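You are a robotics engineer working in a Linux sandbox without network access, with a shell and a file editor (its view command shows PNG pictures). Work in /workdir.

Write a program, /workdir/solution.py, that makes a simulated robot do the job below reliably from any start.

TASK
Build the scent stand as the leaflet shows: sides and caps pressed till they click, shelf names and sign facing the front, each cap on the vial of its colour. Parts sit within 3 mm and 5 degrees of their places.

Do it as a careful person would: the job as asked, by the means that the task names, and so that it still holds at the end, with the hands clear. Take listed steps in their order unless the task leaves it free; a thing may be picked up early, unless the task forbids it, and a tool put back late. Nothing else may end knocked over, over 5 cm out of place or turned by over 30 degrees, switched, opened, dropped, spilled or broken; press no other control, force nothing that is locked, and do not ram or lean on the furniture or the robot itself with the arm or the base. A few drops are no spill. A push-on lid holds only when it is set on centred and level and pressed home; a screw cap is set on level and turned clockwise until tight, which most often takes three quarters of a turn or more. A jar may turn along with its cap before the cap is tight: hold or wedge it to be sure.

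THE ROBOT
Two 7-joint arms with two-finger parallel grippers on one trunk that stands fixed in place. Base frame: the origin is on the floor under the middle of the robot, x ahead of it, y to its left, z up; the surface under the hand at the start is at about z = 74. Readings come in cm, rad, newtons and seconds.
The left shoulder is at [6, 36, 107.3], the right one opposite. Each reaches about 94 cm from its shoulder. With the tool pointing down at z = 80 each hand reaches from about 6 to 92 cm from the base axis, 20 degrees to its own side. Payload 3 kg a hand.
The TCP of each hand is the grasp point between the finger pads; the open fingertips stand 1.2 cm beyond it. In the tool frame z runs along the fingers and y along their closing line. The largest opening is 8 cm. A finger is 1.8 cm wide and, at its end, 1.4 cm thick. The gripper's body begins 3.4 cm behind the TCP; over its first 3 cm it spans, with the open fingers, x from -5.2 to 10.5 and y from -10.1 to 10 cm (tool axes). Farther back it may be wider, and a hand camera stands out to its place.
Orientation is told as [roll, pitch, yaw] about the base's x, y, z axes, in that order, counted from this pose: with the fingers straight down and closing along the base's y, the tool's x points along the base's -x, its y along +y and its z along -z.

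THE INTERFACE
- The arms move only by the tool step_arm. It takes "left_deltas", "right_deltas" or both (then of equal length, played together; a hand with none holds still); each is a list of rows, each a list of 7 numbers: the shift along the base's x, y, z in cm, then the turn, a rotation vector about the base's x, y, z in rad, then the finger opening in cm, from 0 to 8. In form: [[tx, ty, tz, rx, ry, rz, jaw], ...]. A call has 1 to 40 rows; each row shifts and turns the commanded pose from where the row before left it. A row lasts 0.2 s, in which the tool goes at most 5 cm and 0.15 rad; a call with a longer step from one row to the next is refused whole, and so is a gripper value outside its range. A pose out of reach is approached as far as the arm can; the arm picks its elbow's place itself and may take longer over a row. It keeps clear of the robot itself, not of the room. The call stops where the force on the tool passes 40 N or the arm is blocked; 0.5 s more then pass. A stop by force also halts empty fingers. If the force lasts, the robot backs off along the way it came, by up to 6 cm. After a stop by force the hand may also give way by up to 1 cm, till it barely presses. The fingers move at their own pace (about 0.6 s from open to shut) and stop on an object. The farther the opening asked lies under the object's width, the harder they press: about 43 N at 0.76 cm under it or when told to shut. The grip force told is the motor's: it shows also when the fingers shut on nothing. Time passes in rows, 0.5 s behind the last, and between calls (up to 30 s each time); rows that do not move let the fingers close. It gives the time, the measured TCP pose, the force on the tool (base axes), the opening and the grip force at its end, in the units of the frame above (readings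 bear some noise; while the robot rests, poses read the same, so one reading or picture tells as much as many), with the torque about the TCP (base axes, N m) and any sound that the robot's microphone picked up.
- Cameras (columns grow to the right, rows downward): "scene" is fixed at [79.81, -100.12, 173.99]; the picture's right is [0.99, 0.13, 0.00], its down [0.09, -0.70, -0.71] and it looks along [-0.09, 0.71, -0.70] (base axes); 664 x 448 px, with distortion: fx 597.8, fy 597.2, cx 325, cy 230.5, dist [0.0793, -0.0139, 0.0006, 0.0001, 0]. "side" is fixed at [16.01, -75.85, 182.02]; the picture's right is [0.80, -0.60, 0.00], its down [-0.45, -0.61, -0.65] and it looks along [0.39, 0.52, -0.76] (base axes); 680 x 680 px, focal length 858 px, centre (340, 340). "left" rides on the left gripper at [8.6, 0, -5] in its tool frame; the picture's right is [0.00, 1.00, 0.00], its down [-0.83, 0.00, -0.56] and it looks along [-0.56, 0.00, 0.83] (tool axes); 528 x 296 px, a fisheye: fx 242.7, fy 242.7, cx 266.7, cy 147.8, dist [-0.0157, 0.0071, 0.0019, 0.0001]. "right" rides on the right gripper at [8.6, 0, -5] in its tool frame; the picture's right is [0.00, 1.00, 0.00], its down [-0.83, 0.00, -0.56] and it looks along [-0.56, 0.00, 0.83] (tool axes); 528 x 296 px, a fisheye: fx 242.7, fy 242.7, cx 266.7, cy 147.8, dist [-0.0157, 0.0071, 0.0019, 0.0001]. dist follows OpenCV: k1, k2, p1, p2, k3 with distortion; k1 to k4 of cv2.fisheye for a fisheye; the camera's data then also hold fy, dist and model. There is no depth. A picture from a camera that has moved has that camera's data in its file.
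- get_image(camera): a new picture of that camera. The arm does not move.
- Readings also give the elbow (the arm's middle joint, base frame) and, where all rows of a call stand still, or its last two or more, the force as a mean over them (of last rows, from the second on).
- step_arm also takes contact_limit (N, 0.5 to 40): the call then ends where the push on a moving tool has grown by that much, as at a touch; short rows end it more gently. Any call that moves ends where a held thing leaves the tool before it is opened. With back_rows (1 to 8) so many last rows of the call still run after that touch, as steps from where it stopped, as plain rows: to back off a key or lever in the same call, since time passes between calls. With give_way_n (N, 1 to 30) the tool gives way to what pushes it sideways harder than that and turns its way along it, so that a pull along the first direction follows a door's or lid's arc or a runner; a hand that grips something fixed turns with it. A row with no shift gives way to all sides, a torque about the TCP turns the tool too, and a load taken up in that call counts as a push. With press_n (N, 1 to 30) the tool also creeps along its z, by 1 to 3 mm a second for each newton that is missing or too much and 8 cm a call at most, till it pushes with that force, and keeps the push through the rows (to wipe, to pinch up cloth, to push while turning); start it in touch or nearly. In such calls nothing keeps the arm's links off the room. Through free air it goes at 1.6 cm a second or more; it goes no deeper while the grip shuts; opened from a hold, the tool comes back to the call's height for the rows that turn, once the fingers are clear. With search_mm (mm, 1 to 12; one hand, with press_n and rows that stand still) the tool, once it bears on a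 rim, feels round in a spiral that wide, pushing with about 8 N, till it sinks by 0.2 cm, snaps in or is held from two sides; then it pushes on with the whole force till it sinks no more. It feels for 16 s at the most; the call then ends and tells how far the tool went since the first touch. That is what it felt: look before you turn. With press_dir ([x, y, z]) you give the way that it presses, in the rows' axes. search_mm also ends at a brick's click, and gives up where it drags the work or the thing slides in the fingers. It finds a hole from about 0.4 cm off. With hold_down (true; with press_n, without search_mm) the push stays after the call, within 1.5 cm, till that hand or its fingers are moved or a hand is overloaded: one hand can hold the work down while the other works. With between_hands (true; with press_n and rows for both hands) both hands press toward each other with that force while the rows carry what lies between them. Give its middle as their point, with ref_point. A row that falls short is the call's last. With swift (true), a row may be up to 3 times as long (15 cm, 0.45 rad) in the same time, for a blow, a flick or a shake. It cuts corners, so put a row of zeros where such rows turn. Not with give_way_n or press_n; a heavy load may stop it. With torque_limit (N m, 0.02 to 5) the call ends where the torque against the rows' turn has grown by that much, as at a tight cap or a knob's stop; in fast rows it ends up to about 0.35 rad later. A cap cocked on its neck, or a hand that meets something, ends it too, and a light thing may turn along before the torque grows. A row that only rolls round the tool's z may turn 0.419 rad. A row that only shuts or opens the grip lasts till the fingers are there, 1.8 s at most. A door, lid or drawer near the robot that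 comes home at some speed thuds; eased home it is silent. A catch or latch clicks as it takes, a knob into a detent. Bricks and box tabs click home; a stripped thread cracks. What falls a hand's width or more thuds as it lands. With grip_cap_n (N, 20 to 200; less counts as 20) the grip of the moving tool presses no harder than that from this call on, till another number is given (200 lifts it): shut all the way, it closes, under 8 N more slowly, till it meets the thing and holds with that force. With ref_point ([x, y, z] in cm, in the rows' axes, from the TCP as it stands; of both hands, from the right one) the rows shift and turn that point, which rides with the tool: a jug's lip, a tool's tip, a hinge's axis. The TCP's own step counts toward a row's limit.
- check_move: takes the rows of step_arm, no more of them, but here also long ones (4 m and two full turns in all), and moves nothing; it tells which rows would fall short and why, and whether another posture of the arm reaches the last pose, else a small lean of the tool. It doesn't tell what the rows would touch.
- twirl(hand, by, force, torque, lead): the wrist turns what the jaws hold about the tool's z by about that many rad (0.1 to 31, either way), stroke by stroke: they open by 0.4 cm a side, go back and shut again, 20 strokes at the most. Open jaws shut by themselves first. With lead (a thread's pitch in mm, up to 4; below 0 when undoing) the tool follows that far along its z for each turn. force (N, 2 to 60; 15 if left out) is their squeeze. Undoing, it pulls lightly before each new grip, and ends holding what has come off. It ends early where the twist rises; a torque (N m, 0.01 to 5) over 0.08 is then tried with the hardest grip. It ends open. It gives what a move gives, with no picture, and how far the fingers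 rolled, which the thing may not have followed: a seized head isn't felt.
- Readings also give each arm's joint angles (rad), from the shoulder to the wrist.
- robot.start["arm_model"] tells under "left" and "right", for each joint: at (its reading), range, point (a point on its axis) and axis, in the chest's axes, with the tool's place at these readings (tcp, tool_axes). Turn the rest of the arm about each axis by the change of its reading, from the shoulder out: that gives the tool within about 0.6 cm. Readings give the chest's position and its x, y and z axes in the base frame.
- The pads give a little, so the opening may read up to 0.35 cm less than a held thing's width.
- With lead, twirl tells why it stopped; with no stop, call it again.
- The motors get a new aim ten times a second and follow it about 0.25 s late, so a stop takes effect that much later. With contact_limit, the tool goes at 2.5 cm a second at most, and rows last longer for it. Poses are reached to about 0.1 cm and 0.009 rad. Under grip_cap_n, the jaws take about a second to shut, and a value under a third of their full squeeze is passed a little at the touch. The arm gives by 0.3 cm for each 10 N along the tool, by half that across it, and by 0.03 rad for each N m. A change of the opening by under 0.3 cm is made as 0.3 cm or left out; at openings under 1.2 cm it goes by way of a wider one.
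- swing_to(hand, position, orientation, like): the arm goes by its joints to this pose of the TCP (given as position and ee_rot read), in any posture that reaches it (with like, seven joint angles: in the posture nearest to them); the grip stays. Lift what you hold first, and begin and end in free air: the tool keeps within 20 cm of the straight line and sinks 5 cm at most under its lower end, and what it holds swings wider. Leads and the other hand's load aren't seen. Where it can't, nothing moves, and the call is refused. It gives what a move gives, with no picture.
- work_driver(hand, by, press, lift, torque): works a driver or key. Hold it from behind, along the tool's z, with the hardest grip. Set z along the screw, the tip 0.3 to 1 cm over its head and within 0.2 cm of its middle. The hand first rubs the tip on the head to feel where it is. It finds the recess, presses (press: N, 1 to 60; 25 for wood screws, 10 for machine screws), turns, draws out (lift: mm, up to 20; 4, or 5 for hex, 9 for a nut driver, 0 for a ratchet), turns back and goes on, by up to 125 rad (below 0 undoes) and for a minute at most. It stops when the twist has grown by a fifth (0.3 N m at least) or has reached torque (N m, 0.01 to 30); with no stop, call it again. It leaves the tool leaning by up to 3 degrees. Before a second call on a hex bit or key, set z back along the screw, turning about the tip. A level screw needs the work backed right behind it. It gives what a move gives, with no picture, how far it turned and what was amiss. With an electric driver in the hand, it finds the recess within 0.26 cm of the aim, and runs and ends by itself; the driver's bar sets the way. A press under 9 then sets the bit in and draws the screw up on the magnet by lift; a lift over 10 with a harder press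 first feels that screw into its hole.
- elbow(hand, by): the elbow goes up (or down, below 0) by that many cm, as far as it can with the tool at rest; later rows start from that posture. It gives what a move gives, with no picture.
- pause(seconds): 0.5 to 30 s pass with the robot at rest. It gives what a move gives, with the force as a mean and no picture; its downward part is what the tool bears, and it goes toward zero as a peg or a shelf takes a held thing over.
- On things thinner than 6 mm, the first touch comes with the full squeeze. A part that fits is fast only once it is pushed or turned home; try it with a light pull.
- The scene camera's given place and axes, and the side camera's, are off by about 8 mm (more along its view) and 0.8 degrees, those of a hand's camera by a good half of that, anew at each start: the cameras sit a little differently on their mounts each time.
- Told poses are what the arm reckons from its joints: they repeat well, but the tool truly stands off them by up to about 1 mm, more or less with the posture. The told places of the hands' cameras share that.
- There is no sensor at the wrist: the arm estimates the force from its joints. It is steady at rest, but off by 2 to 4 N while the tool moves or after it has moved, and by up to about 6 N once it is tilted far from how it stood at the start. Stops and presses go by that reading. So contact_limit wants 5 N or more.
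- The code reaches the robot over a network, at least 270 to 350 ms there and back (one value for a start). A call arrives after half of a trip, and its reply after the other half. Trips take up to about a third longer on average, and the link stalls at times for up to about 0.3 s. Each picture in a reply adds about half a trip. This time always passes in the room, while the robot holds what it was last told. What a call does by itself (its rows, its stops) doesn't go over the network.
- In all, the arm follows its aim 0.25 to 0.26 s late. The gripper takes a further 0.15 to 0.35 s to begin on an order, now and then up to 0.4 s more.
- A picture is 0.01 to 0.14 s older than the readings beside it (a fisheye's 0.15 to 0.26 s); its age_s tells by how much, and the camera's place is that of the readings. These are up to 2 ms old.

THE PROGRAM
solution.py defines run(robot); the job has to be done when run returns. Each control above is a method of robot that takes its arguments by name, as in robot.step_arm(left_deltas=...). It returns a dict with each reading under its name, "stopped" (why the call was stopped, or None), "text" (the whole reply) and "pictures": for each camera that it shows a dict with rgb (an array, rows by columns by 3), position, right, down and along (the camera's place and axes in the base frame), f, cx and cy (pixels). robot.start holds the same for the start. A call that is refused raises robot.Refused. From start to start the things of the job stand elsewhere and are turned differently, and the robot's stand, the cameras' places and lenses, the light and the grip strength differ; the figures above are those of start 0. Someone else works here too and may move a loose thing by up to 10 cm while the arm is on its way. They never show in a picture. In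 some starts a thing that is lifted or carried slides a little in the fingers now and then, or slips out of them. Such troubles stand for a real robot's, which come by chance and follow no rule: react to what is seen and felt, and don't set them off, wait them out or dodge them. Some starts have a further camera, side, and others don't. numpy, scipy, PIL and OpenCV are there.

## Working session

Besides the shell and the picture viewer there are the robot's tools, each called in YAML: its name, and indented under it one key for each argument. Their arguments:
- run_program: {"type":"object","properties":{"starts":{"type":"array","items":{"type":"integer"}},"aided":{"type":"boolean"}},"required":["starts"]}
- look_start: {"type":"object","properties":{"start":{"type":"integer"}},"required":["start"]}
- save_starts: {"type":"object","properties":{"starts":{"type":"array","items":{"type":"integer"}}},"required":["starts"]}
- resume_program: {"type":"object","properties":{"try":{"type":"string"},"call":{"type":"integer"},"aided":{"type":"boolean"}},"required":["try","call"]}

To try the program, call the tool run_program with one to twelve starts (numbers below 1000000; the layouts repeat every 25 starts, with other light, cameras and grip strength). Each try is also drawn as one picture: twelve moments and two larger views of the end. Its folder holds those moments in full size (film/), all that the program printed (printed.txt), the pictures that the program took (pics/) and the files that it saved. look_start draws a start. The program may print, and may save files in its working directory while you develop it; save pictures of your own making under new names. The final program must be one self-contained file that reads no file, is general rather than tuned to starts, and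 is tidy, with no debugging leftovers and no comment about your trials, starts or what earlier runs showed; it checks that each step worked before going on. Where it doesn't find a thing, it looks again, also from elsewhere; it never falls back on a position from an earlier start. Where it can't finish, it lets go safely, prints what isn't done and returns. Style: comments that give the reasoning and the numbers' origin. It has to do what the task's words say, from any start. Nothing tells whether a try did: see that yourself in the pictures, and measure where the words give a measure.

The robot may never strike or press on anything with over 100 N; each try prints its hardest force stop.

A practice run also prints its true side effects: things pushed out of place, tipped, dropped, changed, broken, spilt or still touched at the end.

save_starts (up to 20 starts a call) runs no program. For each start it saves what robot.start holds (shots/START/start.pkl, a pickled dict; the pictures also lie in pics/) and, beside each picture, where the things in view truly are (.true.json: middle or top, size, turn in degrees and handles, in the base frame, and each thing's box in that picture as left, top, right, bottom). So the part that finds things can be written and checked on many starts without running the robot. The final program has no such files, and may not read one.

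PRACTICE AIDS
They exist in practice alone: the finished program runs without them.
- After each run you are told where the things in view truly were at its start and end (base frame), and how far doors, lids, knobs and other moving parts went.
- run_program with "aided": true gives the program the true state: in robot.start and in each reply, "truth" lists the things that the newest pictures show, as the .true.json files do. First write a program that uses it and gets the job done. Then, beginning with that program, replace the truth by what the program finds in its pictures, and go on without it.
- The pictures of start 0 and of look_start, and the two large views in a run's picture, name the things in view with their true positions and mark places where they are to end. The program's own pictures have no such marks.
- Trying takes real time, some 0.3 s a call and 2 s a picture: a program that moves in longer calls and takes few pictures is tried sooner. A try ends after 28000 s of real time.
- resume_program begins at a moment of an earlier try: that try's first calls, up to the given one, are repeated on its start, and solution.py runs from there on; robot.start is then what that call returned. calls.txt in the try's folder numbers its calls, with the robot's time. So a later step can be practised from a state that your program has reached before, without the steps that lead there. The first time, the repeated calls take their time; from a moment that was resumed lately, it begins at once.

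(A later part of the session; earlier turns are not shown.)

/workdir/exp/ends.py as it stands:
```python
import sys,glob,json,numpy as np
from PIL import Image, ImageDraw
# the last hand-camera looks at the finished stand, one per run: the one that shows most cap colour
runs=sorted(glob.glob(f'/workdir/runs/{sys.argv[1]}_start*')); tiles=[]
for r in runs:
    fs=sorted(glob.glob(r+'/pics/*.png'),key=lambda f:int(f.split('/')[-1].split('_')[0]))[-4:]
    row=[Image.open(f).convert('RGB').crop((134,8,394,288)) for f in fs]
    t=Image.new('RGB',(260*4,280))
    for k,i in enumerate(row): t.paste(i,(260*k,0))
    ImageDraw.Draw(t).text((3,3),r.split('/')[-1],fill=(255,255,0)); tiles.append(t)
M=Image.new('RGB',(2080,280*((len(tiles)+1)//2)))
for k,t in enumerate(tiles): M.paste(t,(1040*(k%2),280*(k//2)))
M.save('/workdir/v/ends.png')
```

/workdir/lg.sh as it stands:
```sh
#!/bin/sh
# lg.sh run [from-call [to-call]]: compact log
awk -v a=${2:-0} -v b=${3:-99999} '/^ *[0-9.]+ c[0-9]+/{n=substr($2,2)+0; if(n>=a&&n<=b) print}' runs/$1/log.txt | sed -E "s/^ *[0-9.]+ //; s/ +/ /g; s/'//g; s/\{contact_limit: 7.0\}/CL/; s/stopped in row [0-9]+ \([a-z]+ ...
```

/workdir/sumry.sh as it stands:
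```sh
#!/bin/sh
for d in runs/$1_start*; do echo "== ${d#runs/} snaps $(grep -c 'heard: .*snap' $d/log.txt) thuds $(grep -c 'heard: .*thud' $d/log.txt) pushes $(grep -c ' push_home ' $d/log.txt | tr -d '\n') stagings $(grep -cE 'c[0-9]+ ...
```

run_program:
  starts: [232,233,234,235,236,237,238,239,240,241]

```text
start 232: the program ran to its end; ended at 1362 s after 520 calls; force stops 0; side effects: none; picture: runs/041_start232/film.png
truly, at the start (base frame, cm): stand board middle [61.2, -8.7, 74.9], turned -95.0 degrees; brown shelf middle [58.2, 16.7, 74.9], turned -9.0 degrees; orange vial middle [74.2, -33.9, 76.9], turned -18.0 degrees; blue vial middle [65.2, -28.1, 76.9], turned 5.0 degrees; pink shelf middle [76.5, -8.1, 74.9], turned -89.0 degrees; red vial middle [64.5, -43.2, 76.9], turned 0.0 degrees; purple vial middle [81.3, -33.0, 76.9], turned -16.0 degrees; cream shelf middle [63.6, 7.8, 74.9], turned 3.0 degrees; yellow vial middle [66.9, -36.2, 76.9], turned 9.0 degrees; green vial middle [71.0, -28.0, 76.9], turned 72.0 degrees; name board middle [62.0, -23.0, 76.1], turned -180.0 degrees; stepped side middle [71.5, 31.0, 82.5], turned -88.0 degrees; stepped side middle [71.6, 25.0, 82.5], turned -88.0 degrees; orange cap middle [40.7, -27.8, 74.9], turned -64.0 degrees; blue cap middle [56.6, -43.0, 74.9], turned -77.0 degrees; red cap middle [56.9, -27.2, 74.9], turned 11.0 degrees
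truly, at the end (base frame, cm): stand board middle [61.1, -8.7, 74.9], turned -95.0 degrees; brown shelf middle [55.1, -8.1, 78.5], turned -95.0 degrees; orange vial middle [55.4, -4.2, 81.3], turned 77.0 degrees; blue vial middle [54.8, -12.1, 81.3], turned -76.0 degrees; pink shelf middle [60.2, -8.5, 81.5], turned -95.0 degrees; red vial middle [60.6, -4.5, 84.3], turned -164.0 degrees; purple vial middle [59.9, -12.6, 84.3], turned -109.0 degrees; cream shelf middle [65.3, -9.0, 84.5], turned -95.0 degrees; yellow vial middle [65.6, -5.0, 87.3], turned -86.0 degrees; green vial middle [65.1, -13.0, 87.3], turned -3.0 degrees; name board middle [68.8, -9.3, 91.4], turned -95.0 degrees; stepped side middle [60.4, -17.2, 82.7], turned -95.0 degrees; stepped side middle [61.8, -0.2, 82.7], turned -95.0 degrees; orange cap middle [55.4, -4.2, 83.8], turned 23.0 degrees; blue cap middle [54.8, -12.1, 83.8], turned -56.0 degrees; red cap middle [60.6, -4.5, 86.8], turned -108.0 degrees

start 233: the program ran to its end; ended at 1075 s after 450 calls; force stops 0; side effects: none; picture: runs/041_start233/film.png
truly, at the start (base frame, cm): stand board middle [69.3, -2.6, 74.9], turned -86.0 degrees; brown shelf middle [77.6, 20.0, 74.9], turned -2.0 degrees; orange vial middle [86.2, -25.9, 76.9], turned -148.0 degrees; blue vial middle [72.2, -24.6, 76.9], turned -1.0 degrees; pink shelf middle [85.2, -3.2, 74.9], turned -91.0 degrees; red vial middle [74.4, -41.1, 76.9], turned -35.0 degrees; purple vial middle [76.2, -35.4, 76.9], turned -20.0 degrees; cream shelf middle [72.0, 13.3, 74.9], turned 0.0 degrees; yellow vial middle [76.1, -30.3, 76.9], turned -3.0 degrees; green vial middle [80.0, -24.5, 76.9], turned -10.0 degrees; name board middle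 [73.7, -18.3, 76.1], turned 172.0 degrees; stepped side middle [63.6, 38.3, 82.5], turned -73.0 degrees; stepped side middle [65.4, 32.6, 82.5], turned -73.0 degrees; orange cap middle [58.2, -30.2, 74.9], turned -101.0 degrees; blue cap middle [51.9, -30.6, 74.9], turned 18.0 degrees; red cap middle [54.5, -21.1, 74.9], turned -106.0 degrees
truly, at the end (base frame, cm): stand board middle [69.3, -2.6, 74.9], turned -85.0 degrees; brown shelf middle [63.2, -3.2, 78.5], turned -85.0 degrees; orange vial middle [62.9, 0.8, 81.3], turned -147.0 degrees; blue vial middle [63.6, -7.1, 81.3], turned -67.0 degrees; pink shelf middle [68.4, -2.8, 81.5], turned -86.0 degrees; red vial middle [68.2, 1.2, 84.3], turned 49.0 degrees; purple vial middle [68.8, -6.8, 84.3], turned 39.0 degrees; cream shelf middle [73.6, -2.3, 84.5], turned -85.0 degrees; yellow vial middle [73.4, 1.8, 87.3], turned -83.0 degrees; green vial middle [74.0, -6.2, 87.3], turned 36.0 degrees; name board middle [77.1, -2.1, 91.4], turned -86.0 degrees; stepped side middle [70.0, -11.1, 82.7], turned -85.0 degrees; stepped side middle [68.6, 5.8, 82.7], turned -85.0 degrees; orange cap middle [62.9, 0.8, 83.8], turned -81.0 degrees; blue cap middle [63.6, -7.1, 83.8], turned 163.0 degrees; red cap middle [68.2, 1.2, 86.8], turned -43.0 degrees

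start 234: the program ran to its end; ended at 1125 s after 456 calls; force stops 0; side effects: none; picture: runs/041_start234/film.png
truly, at the start (base frame, cm): stand board middle [61.8, -2.2, 74.9], turned -93.0 degrees; brown shelf middle [64.2, 22.6, 74.9], turned 11.0 degrees; orange vial middle [79.6, -31.0, 76.9], turned 16.0 degrees; blue vial middle [63.4, -23.4, 76.9], turned 2.0 degrees; pink shelf middle [77.5, -2.3, 74.9], turned -96.0 degrees; red vial middle [62.9, -36.4, 76.9], turned -7.0 degrees; purple vial middle [76.1, -24.6, 76.9], turned 154.0 degrees; cream shelf middle [58.8, 13.4, 74.9], turned -1.0 degrees; yellow vial middle [63.7, -30.9, 76.9], turned 10.0 degrees; green vial middle [69.5, -26.5, 76.9], turned 61.0 degrees; name board middle [62.0, -18.0, 76.1], turned -180.0 degrees; stepped side middle [69.4, 38.4, 82.5], turned -88.0 degrees; stepped side middle [69.6, 32.4, 82.5], turned -88.0 degrees; orange cap middle [43.8, -29.1, 74.9], turned -174.0 degrees; blue cap middle [69.8, -39.2, 74.9], turned -124.0 degrees; red cap middle [47.3, -12.5, 74.9], turned -78.0 degrees
truly, at the end (base frame, cm): stand board middle [61.8, -2.2, 74.9], turned -93.0 degrees; brown shelf middle [55.8, -1.9, 78.5], turned -93.0 degrees; orange vial middle [56.1, 2.1, 81.3], turned -95.0 degrees; blue vial middle [55.6, -5.8, 81.3], turned 58.0 degrees; pink shelf middle [61.0, -2.2, 81.5], turned -93.0 degrees; red vial middle [61.3, 1.8, 84.3], turned -156.0 degrees; purple vial middle [60.8, -6.2, 84.3], turned 25.0 degrees; cream shelf middle [66.2, -2.4, 84.5], turned -93.0 degrees; yellow vial middle [66.5, 1.7, 87.3], turned -97.0 degrees; green vial middle [66.0, -6.4, 87.3], turned -37.0 degrees; name board middle [69.7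, -2.6, 91.4], turned -93.0 degrees; stepped side middle [61.3, -10.7, 82.7], turned -93.0 degrees; stepped side middle [62.3, 6.3, 82.7], turned -93.0 degrees; orange cap middle [56.1, 2.1, 83.8], turned 52.0 degrees; blue cap middle [55.6, -5.8, 83.8], turned -167.0 degrees; red cap middle [61.3, 1.8, 86.8], turned -116.0 degrees

start 235: the program ran to its end; ended at 913 s after 386 calls; force stops 0; side effects: none; picture: runs/041_start235/film.png
truly, at the start (base frame, cm): stand board middle [67.0, -8.3, 74.9], turned -94.0 degrees; brown shelf middle [67.0, 16.0, 74.9], turned 2.0 degrees; orange vial middle [80.1, -36.1, 76.9], turned 15.0 degrees; blue vial middle [74.8, -28.7, 76.9], turned 16.0 degrees; pink shelf middle [84.2, -7.6, 74.9], turned -87.0 degrees; red vial middle [72.3, -40.3, 76.9], turned 13.0 degrees; purple vial middle [72.5, -47.7, 76.9], turned 103.0 degrees; cream shelf middle [71.9, 9.1, 74.9], turned 0.0 degrees; yellow vial middle [73.7, -35.1, 76.9], turned 6.0 degrees; green vial middle [85.8, -31.8, 76.9], turned -6.0 degrees; name board middle [77.2, -24.0, 76.1], turned -179.0 degrees; stepped side middle [71.6, 31.5, 82.5], turned -127.0 degrees; stepped side middle [68.0, 26.7, 82.5], turned -127.0 degrees; orange cap middle [51.3, -31.5, 74.9], turned -77.0 degrees; blue cap middle [65.8, -43.7, 74.9], turned -103.0 degrees; red cap middle [56.4, -23.3, 74.9], turned -93.0 degrees
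truly, at the end (base frame, cm): stand board middle [67.0, -8.3, 74.9], turned -95.0 degrees; brown shelf middle [60.9, -7.8, 78.5], turned -95.0 degrees; orange vial middle [61.3, -3.8, 81.3], turned 63.0 degrees; blue vial middle [60.6, -11.8, 81.3], turned 64.0 degrees; pink shelf middle [66.2, -8.2, 81.5], turned -95.0 degrees; red vial middle [66.5, -4.3, 84.3], turned 65.0 degrees; purple vial middle [65.9, -12.1, 84.3], turned 166.0 degrees; cream shelf middle [71.3, -8.6, 84.5], turned -95.0 degrees; yellow vial middle [71.7, -4.6, 87.3], turned -102.0 degrees; green vial middle [71.1, -12.6, 87.3], turned -73.0 degrees; name board middle [74.7, -9.0, 91.4], turned -95.0 degrees; stepped side middle [66.3, -16.7, 82.7], turned -95.0 degrees; stepped side middle [67.7, 0.2, 82.7], turned -95.0 degrees; orange cap middle [61.3, -3.8, 83.8], turned 28.0 degrees; blue cap middle [60.6, -11.8, 83.8], turned -48.0 degrees; red cap middle [66.5, -4.3, 86.8], turned -94.0 degrees

start 236: the program ran to its end; ended at 994 s after 416 calls; force stops 0; side effects: none; picture: runs/041_start236/film.png
truly, at the start (base frame, cm): stand board middle [62.2, 2.3, 74.9], turned -90.0 degrees; brown shelf middle [61.5, 26.0, 74.9], turned 0.0 degrees; orange vial middle [67.1, -13.3, 76.9], turned -38.0 degrees; blue vial middle [64.6, -20.1, 76.9], turned 57.0 degrees; pink shelf middle [76.3, 2.0, 74.9], turned -90.0 degrees; red vial middle [73.4, -26.3, 76.9], turned -19.0 degrees; purple vial middle [70.8, -34.0, 76.9], turned -11.0 degrees; cream shelf middle [60.0, 18.4, 74.9], turned 5.0 degrees; yellow vial middle [64.0, -28.3, 76.9], turned -16.0 degrees; green vial middle [75.1, -20.4, 76.9], turned 1.0 degrees; name board middle [51.7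, -14.2, 76.1], turned -176.0 degrees; stepped side middle [56.1, 40.8, 82.5], turned -59.0 degrees; stepped side middle [59.2, 35.6, 82.5], turned -59.0 degrees; orange cap middle [42.3, -23.9, 74.9], turned -160.0 degrees; blue cap middle [62.4, -33.2, 74.9], turned -98.0 degrees; red cap middle [47.2, -7.5, 74.9], turned 52.0 degrees
truly, at the end (base frame, cm): stand board middle [62.1, 2.3, 74.9], turned -91.0 degrees; brown shelf middle [56.1, 2.4, 78.5], turned -91.0 degrees; orange vial middle [56.2, 6.4, 81.3], turned -144.0 degrees; blue vial middle [56.1, -1.6, 81.3], turned 5.0 degrees; pink shelf middle [61.3, 2.4, 81.5], turned -91.0 degrees; red vial middle [61.3, 6.3, 84.3], turned 28.0 degrees; purple vial middle [61.3, -1.6, 84.3], turned -135.0 degrees; cream shelf middle [66.5, 2.2, 84.5], turned -91.0 degrees; yellow vial middle [66.6, 6.3, 87.3], turned -133.0 degrees; green vial middle [66.5, -1.7, 87.3], turned -79.0 degrees; name board middle [70.0, 2.2, 91.4], turned -91.0 degrees; stepped side middle [62.1, -6.2, 82.7], turned -91.0 degrees; stepped side middle [62.2, 10.8, 82.7], turned -91.0 degrees; orange cap middle [56.2, 6.4, 83.8], turned 15.0 degrees; blue cap middle [56.1, -1.6, 83.8], turned -56.0 degrees; red cap middle [61.3, 6.3, 86.8], turned 25.0 degrees

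start 237: the program ran to its end; ended at 923 s after 397 calls; force stops 0; side effects: none; picture: runs/041_start237/film.png
truly, at the start (base frame, cm): stand board middle [53.4, -7.6, 74.9], turned 12.0 degrees; brown shelf middle [66.1, 15.5, 74.9], turned -4.0 degrees; orange vial middle [83.1, -33.4, 76.9], turned 1.0 degrees; blue vial middle [69.8, -29.2, 76.9], turned 9.0 degrees; pink shelf middle [76.7, -9.0, 74.9], turned -96.0 degrees; red vial middle [69.5, -42.0, 76.9], turned -22.0 degrees; purple vial middle [77.2, -43.1, 76.9], turned -17.0 degrees; cream shelf middle [70.7, 8.1, 74.9], turned 0.0 degrees; yellow vial middle [77.4, -36.2, 76.9], turned 9.0 degrees; green vial middle [76.5, -30.0, 76.9], turned -12.0 degrees; name board middle [67.0, -23.0, 76.1], turned -180.0 degrees; stepped side middle [75.3, 31.1, 82.5], turned -121.0 degrees; stepped side middle [72.2, 26.0, 82.5], turned -121.0 degrees; orange cap middle [49.1, -26.0, 74.9], turned -91.0 degrees; blue cap middle [62.8, -42.6, 74.9], turned -106.0 degrees; red cap middle [63.7, -28.4, 74.9], turned -84.0 degrees
truly, at the end (base frame, cm): stand board middle [53.4, -7.7, 74.9], turned 12.0 degrees; brown shelf middle [54.7, -13.7, 78.5], turned 12.0 degrees; orange vial middle [50.8, -14.5, 81.3], turned 83.0 degrees; blue vial middle [58.6, -12.9, 81.3], turned 163.0 degrees; pink shelf middle [53.7, -8.6, 81.5], turned 12.0 degrees; red vial middle [49.8, -9.3, 84.3], turned -40.0 degrees; purple vial middle [57.7, -7.8, 84.3], turned -49.0 degrees; cream shelf middle [52.6, -3.4, 84.5], turned 11.0 degrees; yellow vial middle [48.7, -4.2, 87.3], turned 24.0 degrees; green vial middle [56.6, -2.6, 87.3], turned 19.0 degrees; name board middle [51.9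, -0.1, 91.4], turned 12.0 degrees; stepped side middle [61.7, -6.0, 82.7], turned 12.0 degrees; stepped side middle [45.1, -9.4, 82.7], turned 12.0 degrees; orange cap middle [50.8, -14.5, 83.8], turned -105.0 degrees; blue cap middle [58.6, -12.9, 83.8], turned 48.0 degrees; red cap middle [49.8, -9.3, 86.8], turned -147.0 degrees

start 238: the program ran to its end; ended at 1161 s after 475 calls; force stops 0; side effects: none; picture: runs/041_start238/film.png
truly, at the start (base frame, cm): stand board middle [68.7, 1.0, 74.9], turned -89.0 degrees; brown shelf middle [62.6, 26.9, 74.9], turned -4.0 degrees; orange vial middle [85.6, -23.4, 76.9], turned -5.0 degrees; blue vial middle [79.6, -24.0, 76.9], turned 107.0 degrees; pink shelf middle [86.0, 1.2, 74.9], turned -100.0 degrees; red vial middle [75.8, -33.9, 76.9], turned -6.0 degrees; purple vial middle [67.9, -38.2, 76.9], turned 86.0 degrees; cream shelf middle [75.0, 17.3, 74.9], turned 3.0 degrees; yellow vial middle [73.2, -26.9, 76.9], turned -4.0 degrees; green vial middle [73.9, -22.0, 76.9], turned -12.0 degrees; name board middle [73.4, -13.6, 76.1], turned 180.0 degrees; stepped side middle [59.1, 41.2, 82.5], turned -84.0 degrees; stepped side middle [59.7, 35.2, 82.5], turned -84.0 degrees; orange cap middle [52.0, -10.7, 74.9], turned -174.0 degrees; blue cap middle [62.0, -24.9, 74.9], turned -116.0 degrees; red cap middle [67.6, -20.4, 74.9], turned -76.0 degrees
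truly, at the end (base frame, cm): stand board middle [68.6, 1.0, 74.9], turned -89.0 degrees; brown shelf middle [62.6, 0.8, 78.5], turned -89.0 degrees; orange vial middle [62.6, 4.8, 81.3], turned -29.0 degrees; blue vial middle [62.8, -3.2, 81.3], turned -50.0 degrees; pink shelf middle [67.8, 1.0, 81.5], turned -89.0 degrees; red vial middle [67.8, 5.0, 84.3], turned 60.0 degrees; purple vial middle [68.0, -3.0, 84.3], turned 159.0 degrees; cream shelf middle [73.0, 1.1, 84.5], turned -89.0 degrees; yellow vial middle [73.0, 5.1, 87.3], turned -125.0 degrees; green vial middle [73.2, -2.9, 87.3], turned -109.0 degrees; name board middle [76.4, 1.1, 91.4], turned -89.0 degrees; stepped side middle [68.8, -7.5, 82.7], turned -88.0 degrees; stepped side middle [68.5, 9.5, 82.7], turned -89.0 degrees; orange cap middle [62.6, 4.8, 83.8], turned 12.0 degrees; blue cap middle [62.8, -3.2, 83.8], turned -143.0 degrees; red cap middle [67.8, 5.0, 86.8], turned -22.0 degrees

start 239: the program ran to its end; ended at 1419 s after 538 calls; force stops 0; side effects: none; picture: runs/041_start239/film.png
truly, at the start (base frame, cm): stand board middle [62.7, -3.0, 74.9], turned -92.0 degrees; brown shelf middle [63.9, 21.2, 74.9], turned -4.0 degrees; orange vial middle [81.5, -27.9, 76.9], turned 27.0 degrees; blue vial middle [67.3, -24.5, 76.9], turned 7.0 degrees; pink shelf middle [78.9, -2.1, 74.9], turned -92.0 degrees; red vial middle [79.3, -36.7, 76.9], turned -24.0 degrees; purple vial middle [71.2, -41.1, 76.9], turned -60.0 degrees; cream shelf middle [67.0, 13.3, 74.9], turned 0.0 degrees; yellow vial middle [68.6, -31.3, 76.9], turned -2.0 degrees; green vial middle [74.3, -28.4, 76.9], turned 6.0 degrees; name board middle [70.4, -19.5,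 76.1], turned -179.0 degrees; stepped side middle [57.9, 37.2, 82.5], turned -60.0 degrees; stepped side middle [60.8, 31.9, 82.5], turned -60.0 degrees; orange cap middle [49.0, -25.7, 74.9], turned -107.0 degrees; blue cap middle [51.3, -35.1, 74.9], turned -120.0 degrees; red cap middle [61.7, -24.1, 74.9], turned -90.0 degrees
truly, at the end (base frame, cm): stand board middle [62.7, -3.0, 74.9], turned -92.0 degrees; brown shelf middle [56.7, -2.8, 78.5], turned -92.0 degrees; orange vial middle [56.8, 1.2, 81.3], turned 101.0 degrees; blue vial middle [56.6, -6.8, 81.3], turned -68.0 degrees; pink shelf middle [61.8, -2.9, 81.5], turned -91.0 degrees; red vial middle [61.9, 1.2, 84.3], turned 35.0 degrees; purple vial middle [61.8, -6.9, 84.3], turned 43.0 degrees; cream shelf middle [67.0, -3.1, 84.5], turned -92.0 degrees; yellow vial middle [67.2, 0.8, 87.3], turned -120.0 degrees; green vial middle [66.9, -7.1, 87.3], turned -82.0 degrees; name board middle [70.5, -3.3, 91.4], turned -91.0 degrees; stepped side middle [62.4, -11.5, 82.7], turned -92.0 degrees; stepped side middle [62.9, 5.5, 82.7], turned -92.0 degrees; orange cap middle [56.8, 1.2, 83.8], turned 111.0 degrees; blue cap middle [56.6, -6.8, 83.8], turned 22.0 degrees; red cap middle [61.9, 1.2, 86.8], turned 135.0 degrees

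start 240: the program ran to its end; ended at 1018 s after 422 calls; force stops 0; side effects: none; picture: runs/041_start240/film.png
truly, at the start (base frame, cm): stand board middle [68.3, -2.8, 74.9], turned -88.0 degrees; brown shelf middle [60.3, 21.7, 74.9], turned -5.0 degrees; orange vial middle [79.3, -30.1, 76.9], turned -31.0 degrees; blue vial middle [68.3, -25.5, 76.9], turned -6.0 degrees; pink shelf middle [83.0, -7.3, 74.9], turned 91.0 degrees; red vial middle [67.0, -38.7, 76.9], turned -3.0 degrees; purple vial middle [82.1, -37.2, 76.9], turned 35.0 degrees; cream shelf middle [68.2, 13.3, 74.9], turned 4.0 degrees; yellow vial middle [68.6, -33.5, 76.9], turned 0.0 degrees; green vial middle [82.2, -23.5, 76.9], turned -125.0 degrees; name board middle [67.4, -17.4, 76.1], turned 177.0 degrees; stepped side middle [56.1, 36.8, 82.5], turned -99.0 degrees; stepped side middle [55.1, 30.9, 82.5], turned -99.0 degrees; orange cap middle [47.6, -22.2, 74.9], turned -76.0 degrees; blue cap middle [72.6, -38.8, 74.9], turned -88.0 degrees; red cap middle [73.3, -22.3, 74.9], turned 107.0 degrees
truly, at the end (base frame, cm): stand board middle [68.3, -2.8, 74.9], turned -88.0 degrees; brown shelf middle [62.3, -2.9, 78.5], turned -88.0 degrees; orange vial middle [62.2, 1.0, 81.3], turned -41.0 degrees; blue vial middle [62.4, -6.9, 81.3], turned -87.0 degrees; pink shelf middle [67.5, -2.7, 81.5], turned -88.0 degrees; red vial middle [67.4, 1.2, 84.3], turned -103.0 degrees; purple vial middle [67.6, -6.8, 84.3], turned 52.0 degrees; cream shelf middle [72.7, -2.7, 84.5], turned -88.0 degrees; yellow vial middle [72.7, 1.3, 87.3], turned -175.0 degrees; green vial middle [72.9, -6.7, 87.3], turned -94.0 degrees; name board middle [76.1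, -2.6, 91.4], turned -88.0 degrees; stepped side middle [68.6, -11.3, 82.7], turned -88.0 degrees; stepped side middle [68.1, 5.7, 82.7], turned -88.0 degrees; orange cap middle [62.2, 1.0, 83.8], turned 122.0 degrees; blue cap middle [62.4, -6.9, 83.8], turned -139.0 degrees; red cap middle [67.4, 1.2, 86.8], turned 22.0 degrees

start 241: the program ran to its end; ended at 1438 s after 542 calls; force stops 0; side effects: none; picture: runs/041_start241/film.png
truly, at the start (base frame, cm): stand board middle [61.3, 1.5, 74.9], turned -85.0 degrees; brown shelf middle [58.2, 27.6, 74.9], turned -2.0 degrees; orange vial middle [77.1, -20.1, 76.9], turned 23.0 degrees; blue vial middle [63.3, -18.8, 76.9], turned -13.0 degrees; pink shelf middle [76.3, 2.0, 74.9], turned -90.0 degrees; red vial middle [74.0, -26.0, 76.9], turned -6.0 degrees; purple vial middle [70.1, -31.1, 76.9], turned 16.0 degrees; cream shelf middle [65.4, 19.4, 74.9], turned 7.0 degrees; yellow vial middle [68.0, -25.9, 76.9], turned -5.0 degrees; green vial middle [70.9, -18.0, 76.9], turned -47.0 degrees; name board middle [62.0, -13.0, 76.1], turned -180.0 degrees; stepped side middle [74.2, 42.7, 82.5], turned -125.0 degrees; stepped side middle [70.7, 37.8, 82.5], turned -125.0 degrees; orange cap middle [44.4, -12.7, 74.9], turned -65.0 degrees; blue cap middle [48.3, -21.6, 74.9], turned -78.0 degrees; red cap middle [57.5, -19.3, 74.9], turned -94.0 degrees
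truly, at the end (base frame, cm): stand board middle [61.3, 1.5, 74.9], turned -85.0 degrees; brown shelf middle [55.3, 0.9, 78.5], turned -85.0 degrees; orange vial middle [55.0, 4.9, 81.3], turned 22.0 degrees; blue vial middle [55.7, -3.1, 81.3], turned -59.0 degrees; pink shelf middle [60.5, 1.4, 81.5], turned -85.0 degrees; red vial middle [60.2, 5.4, 84.3], turned 46.0 degrees; purple vial middle [60.9, -2.6, 84.3], turned -162.0 degrees; cream shelf middle [65.7, 1.8, 84.5], turned -85.0 degrees; yellow vial middle [65.4, 5.8, 87.3], turned -117.0 degrees; green vial middle [66.1, -2.2, 87.3], turned 153.0 degrees; name board middle [69.1, 2.1, 91.4], turned -85.0 degrees; stepped side middle [62.1, -7.0, 82.7], turned -85.0 degrees; stepped side middle [60.5, 9.9, 82.7], turned -85.0 degrees; orange cap middle [55.0, 4.9, 83.8], turned -40.0 degrees; blue cap middle [55.7, -3.1, 83.8], turned 134.0 degrees; red cap middle [60.2, 5.4, 86.8], turned -137.0 degrees
```

```bash
cd /workdir; W=260 ./sumry.sh 041; python exp/ends.py 041
```

```text
== 041_start232 snaps 8 thuds 0 pushes 1 stagings 2 handovers 0 real 1512 s mounted 18
 c159 !! take the cream shelf slipped out of the fingers
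 c211 !! take the sign has slid in the fingers
 c255 !! take the orange vial is not where it was
 c347 !! take the yellow vial has shifted in the fingers
== 041_start233 snaps 8 thuds 0 pushes 1 stagings 3 handovers 0 real 1247 s mounted 18
 c212 !! take the orange vial has shifted in the fingers
== 041_start234 snaps 8 thuds 0 pushes 2 stagings 3 handovers 0 real 1319 s mounted 18
 c41 !! take the right arm stopped in row 6 (right hand): the force on the tool changed by as much as was asked; the commanded pose now lies on the row's line, as far along as the tool got
== 041_start235 snaps 8 thuds 0 pushes 1 stagings 1 handovers 0 real 1128 s mounted 18
== 041_start236 snaps 8 thuds 0 pushes 2 stagings 2 handovers 0 real 1170 s mounted 18
== 041_start237 snaps 8 thuds 0 pushes 0 stagings 2 handovers 0 real 1116 s mounted 18
== 041_start238 snaps 8 thuds 0 pushes 1 stagings 3 handovers 0 real 1304 s mounted 18
 c338 !! take the fingers missed the red cap
 c369 !! insert the red cap has shifted in the fingers
== 041_start239 snaps 8 thuds 0 pushes 2 stagings 3 handovers 0 real 1542 s mounted 18
 c155 !! insert the cream shelf slipped out of the fingers
 c282 !! insert the purple vial slipped out of the fingers
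== 041_start240 snaps 8 thuds 0 pushes 1 stagings 3 handovers 0 real 1141 s mounted 18
== 041_start241 snaps 8 thuds 0 pushes 1 stagings 3 handovers 1 real 1586 s mounted 18
 c79 !! insert the left side slipped out of the fingers
 c197 !! insert the brown shelf slipped out of the fingers
 c238 !! insert the brown shelf does not sit in its place
```

View /workdir/v/ends.png

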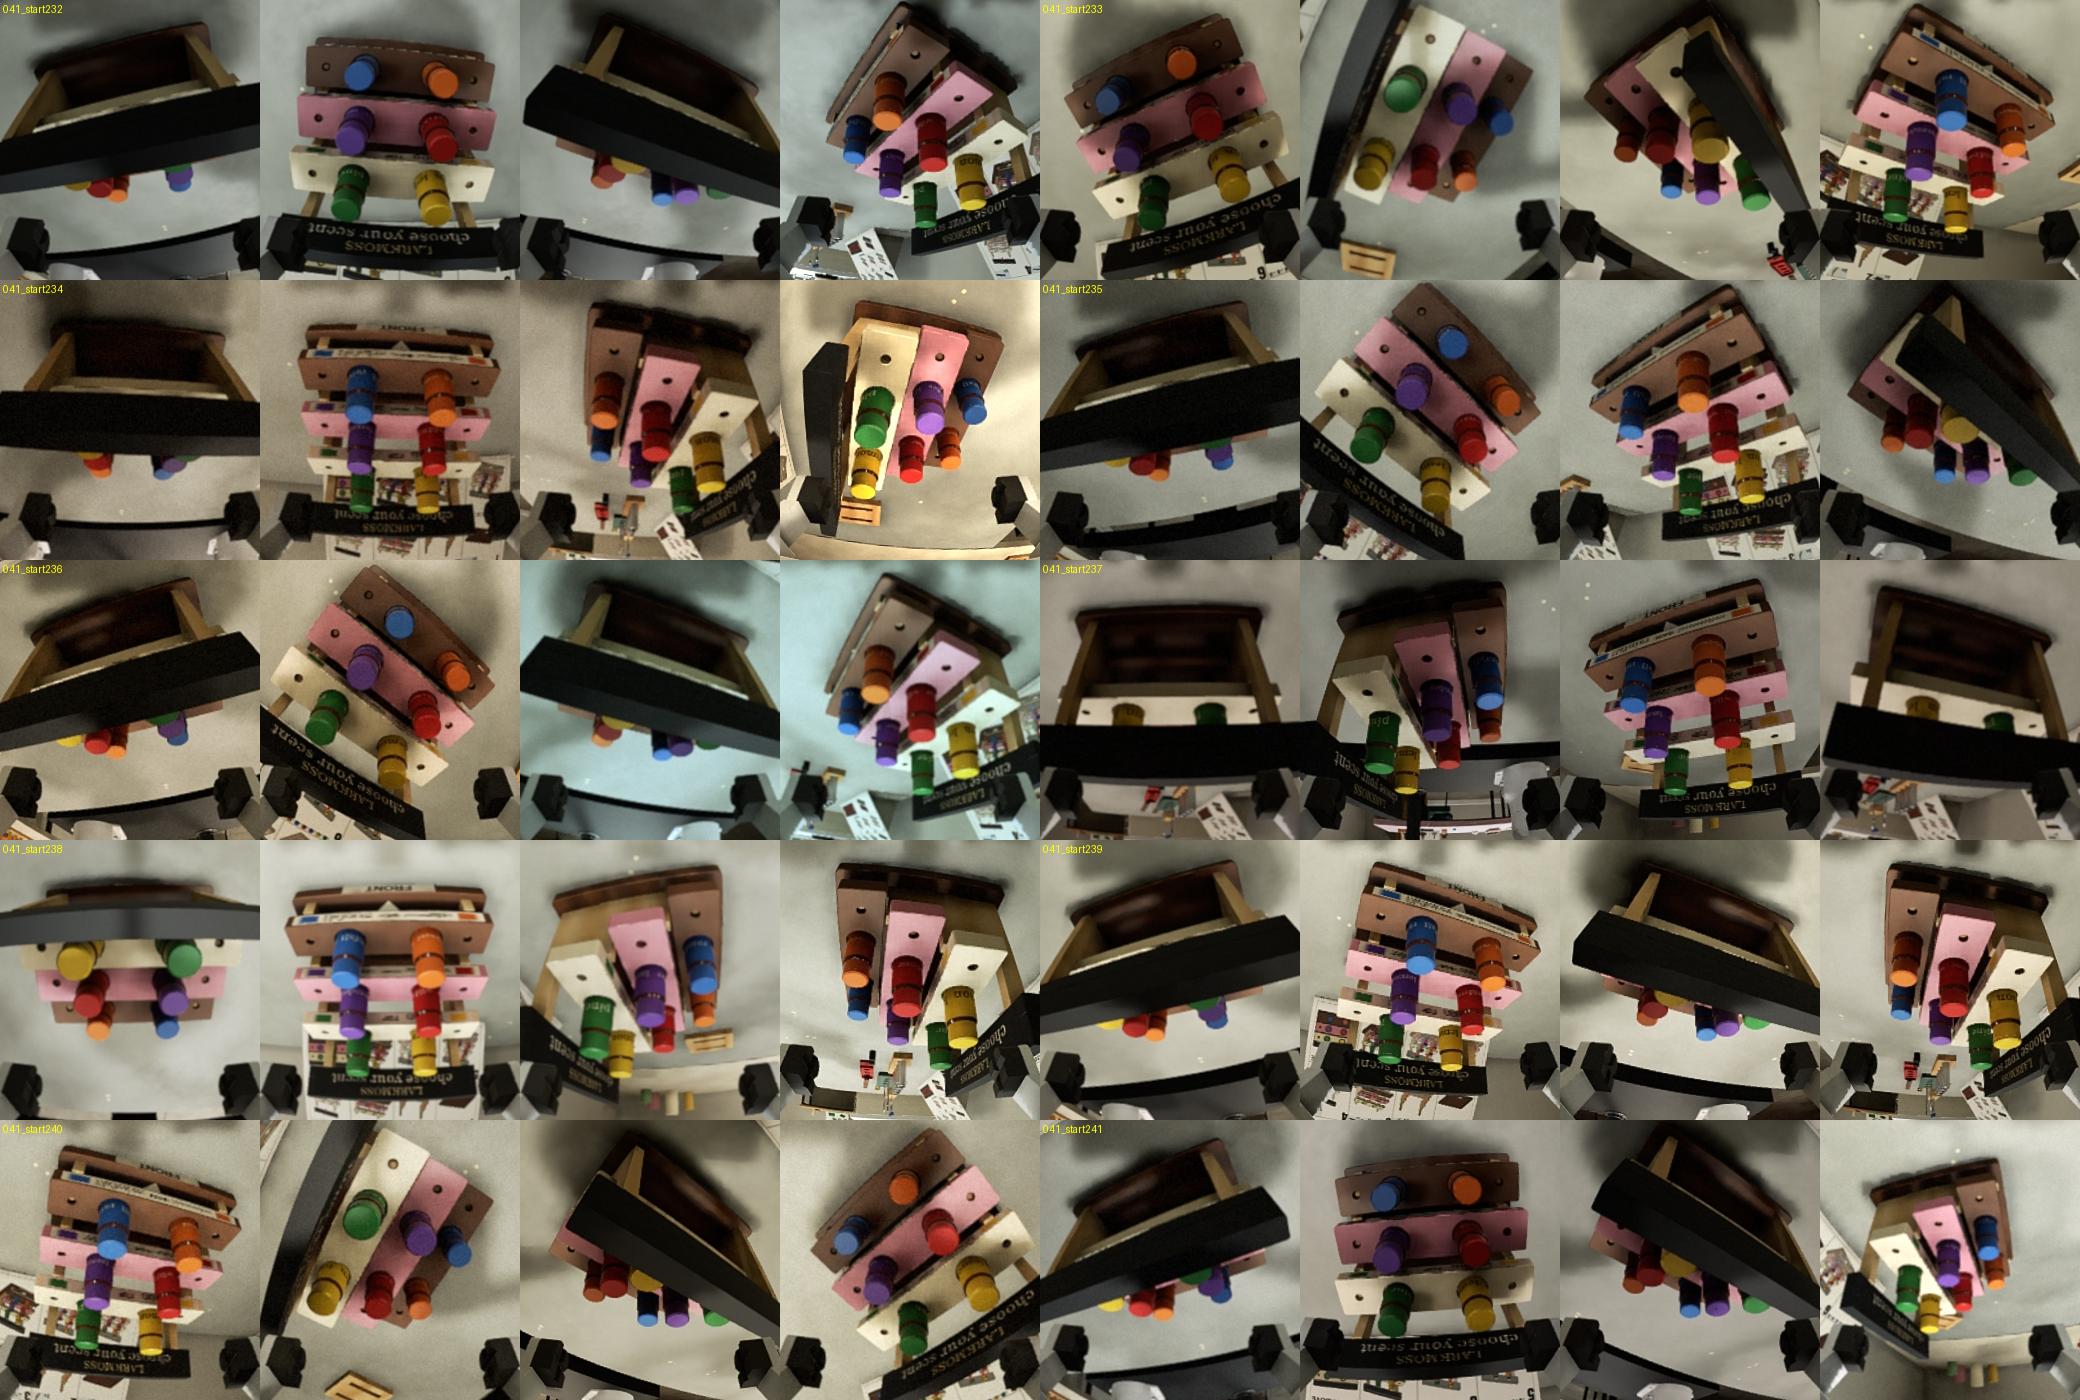

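```bash
cd /workdir && W=190 ./lg.sh 041_start241 218 275 | grep -v " fit .*board \| relax" | head -60
```

```text
c219 checks cream shelf .81/.26, rack .94/.13
c219 marks {brown shelf: [.0, -1.2, .0, 1.1, .0, -2.9, .0, 2.8]}
c219 take brown shelf left .97 h-3 l-5 > h-85 l-5 grip[-3.4 0 1.4][55 1 78]
c222 l {hand: left, by: np.float64(32.65937384580421)} [54.91 27.61 82.17] F [.7 1.3 -.6] open 6.08 
c223 fit 223 brown shelf [-.09 -.03 .01] [0 -.1 .1] s.89/.86 n220
c225 l CL [54.75 27.64 75.44] F [-.7 .2 .8] open 6.08 
c226 l [54.74 27.64 75.46] F [-2.1 .6 5.0] open 4.79 
c228 held 228 brown shelf [0 .00 0] [0 .0 0] s.61
c228 insert left .97 h-3 l-5 > h-85 l-5 grip[-3.4 0 1.4][55 1 78]
c230 l {hand: left, by: np.float64(32.65937384580421)} [54.88 4.25 86.30] F [.7 .5 -.5] open 4.79 
c231 held 231 brown shelf [0 0 -.20] [-.1 -2.0 .2] s.41
c231 fit 231 board+ [.05 -.01 .06] [0 0 -.1] s.91/.86 n180
c233 l CL [54.93 4.34 79.06] F [.4 .9 .8] open 4.79 TOUCH
c234 l {P8, gw2} [54.97 4.29 79.05] F [-.5 -.5 6.1] open 4.79 
c235 l [54.96 4.29 79.05] F [-.2 .1 0] open 6.08 
c238 fit 238 board+ [.03 .01 -.03] [0 .0 0] s.72/.67 n420
c238 fit 238 brown shelf [0 .20 .25] [1.1 .3 .4] s.72/.48 n157
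c238 !! insert the brown shelf does not sit in its place
c238 recover
c241 review 
c250 fit 250 board+ [.01 .03 0] [.1 -.1 .1] s.71/.64 n1977
c250 seek brown shelf 
c250 search brown shelf .62 [55.3 1.0 78.6] up[0 0 -1.0] views [243, 246, 248, 250]
c257 search brown shelf .66 [55.4 .9 78.5] up[0 0 -1.0] views [248, 250, 252, 254, 257]
c257 fit 257 brown shelf [-.02 .01 .01] [0 .2 0] s.83/.81 n971
c257 fit 257 brown shelf [-.02 -.01 -.02] [0 .1 -.1] s.82/.80 n1420
c257 fit 257 brown shelf [-.02 -.01 -.02] [0 .1 -.1] s.82/.80 n1418
c257 fit 257 brown shelf [-.02 .01 .01] [0 .2 0] s.84/.82 n971
c259 checks purple cap .89/.03, red cap .88/.03, orange cap .87/.04, blue vial .69/.05, sign .87/.16, cream shelf .82/.29, pink shelf .92/.31
c259 marks {brown shelf: [.0, 1.1, .0, -.7, .0, 2.8, .0, -2.4]}
c259 accept brown shelf
c261 marks {brown shelf: [.0, .0, .0, .0, 1.7, .0, -1.7, 0]}
c261 take pink shelf right 1.00 h-180 l8 > h5 l8 grip[0 -.1 2.3][60 1 81]
c264 r {hand: right, by: np.float64(32.66235753891626)} [34.99 .10 82.32] F [1.4 -.4 -.1] open 6.61 
c265 fit 265 pink shelf [.10 .01 .02] [0 0 -.4] s.79/.66 n285
c267 r CL [35.12 .06 76.29] F [-.7 -.4 -.2] open 6.61 
c268 r [35.12 .06 76.30] F [-.5 0 -.4] open 5.35 
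c270 held 270 pink shelf [0 0 0] [0 0 0] s.74
c270 insert right 1.00 h-180 l8 > h5 l8 grip[0 -.1 2.3][60 1 81]
c272 held 272 pink shelf [0 0 0] [0 0 0] s.71
c272 fit 272 board+ [.07 -.10 -.07] [0 -.1 .2] s.74/.69 n431
c274 r CL [60.38 1.32 82.90] F [.4 -1.6 -.5] open 5.32 
c275 r {P8, gw2} [60.38 1.32 82.87] F [1.6 .7 4.7] open 5.32 
```

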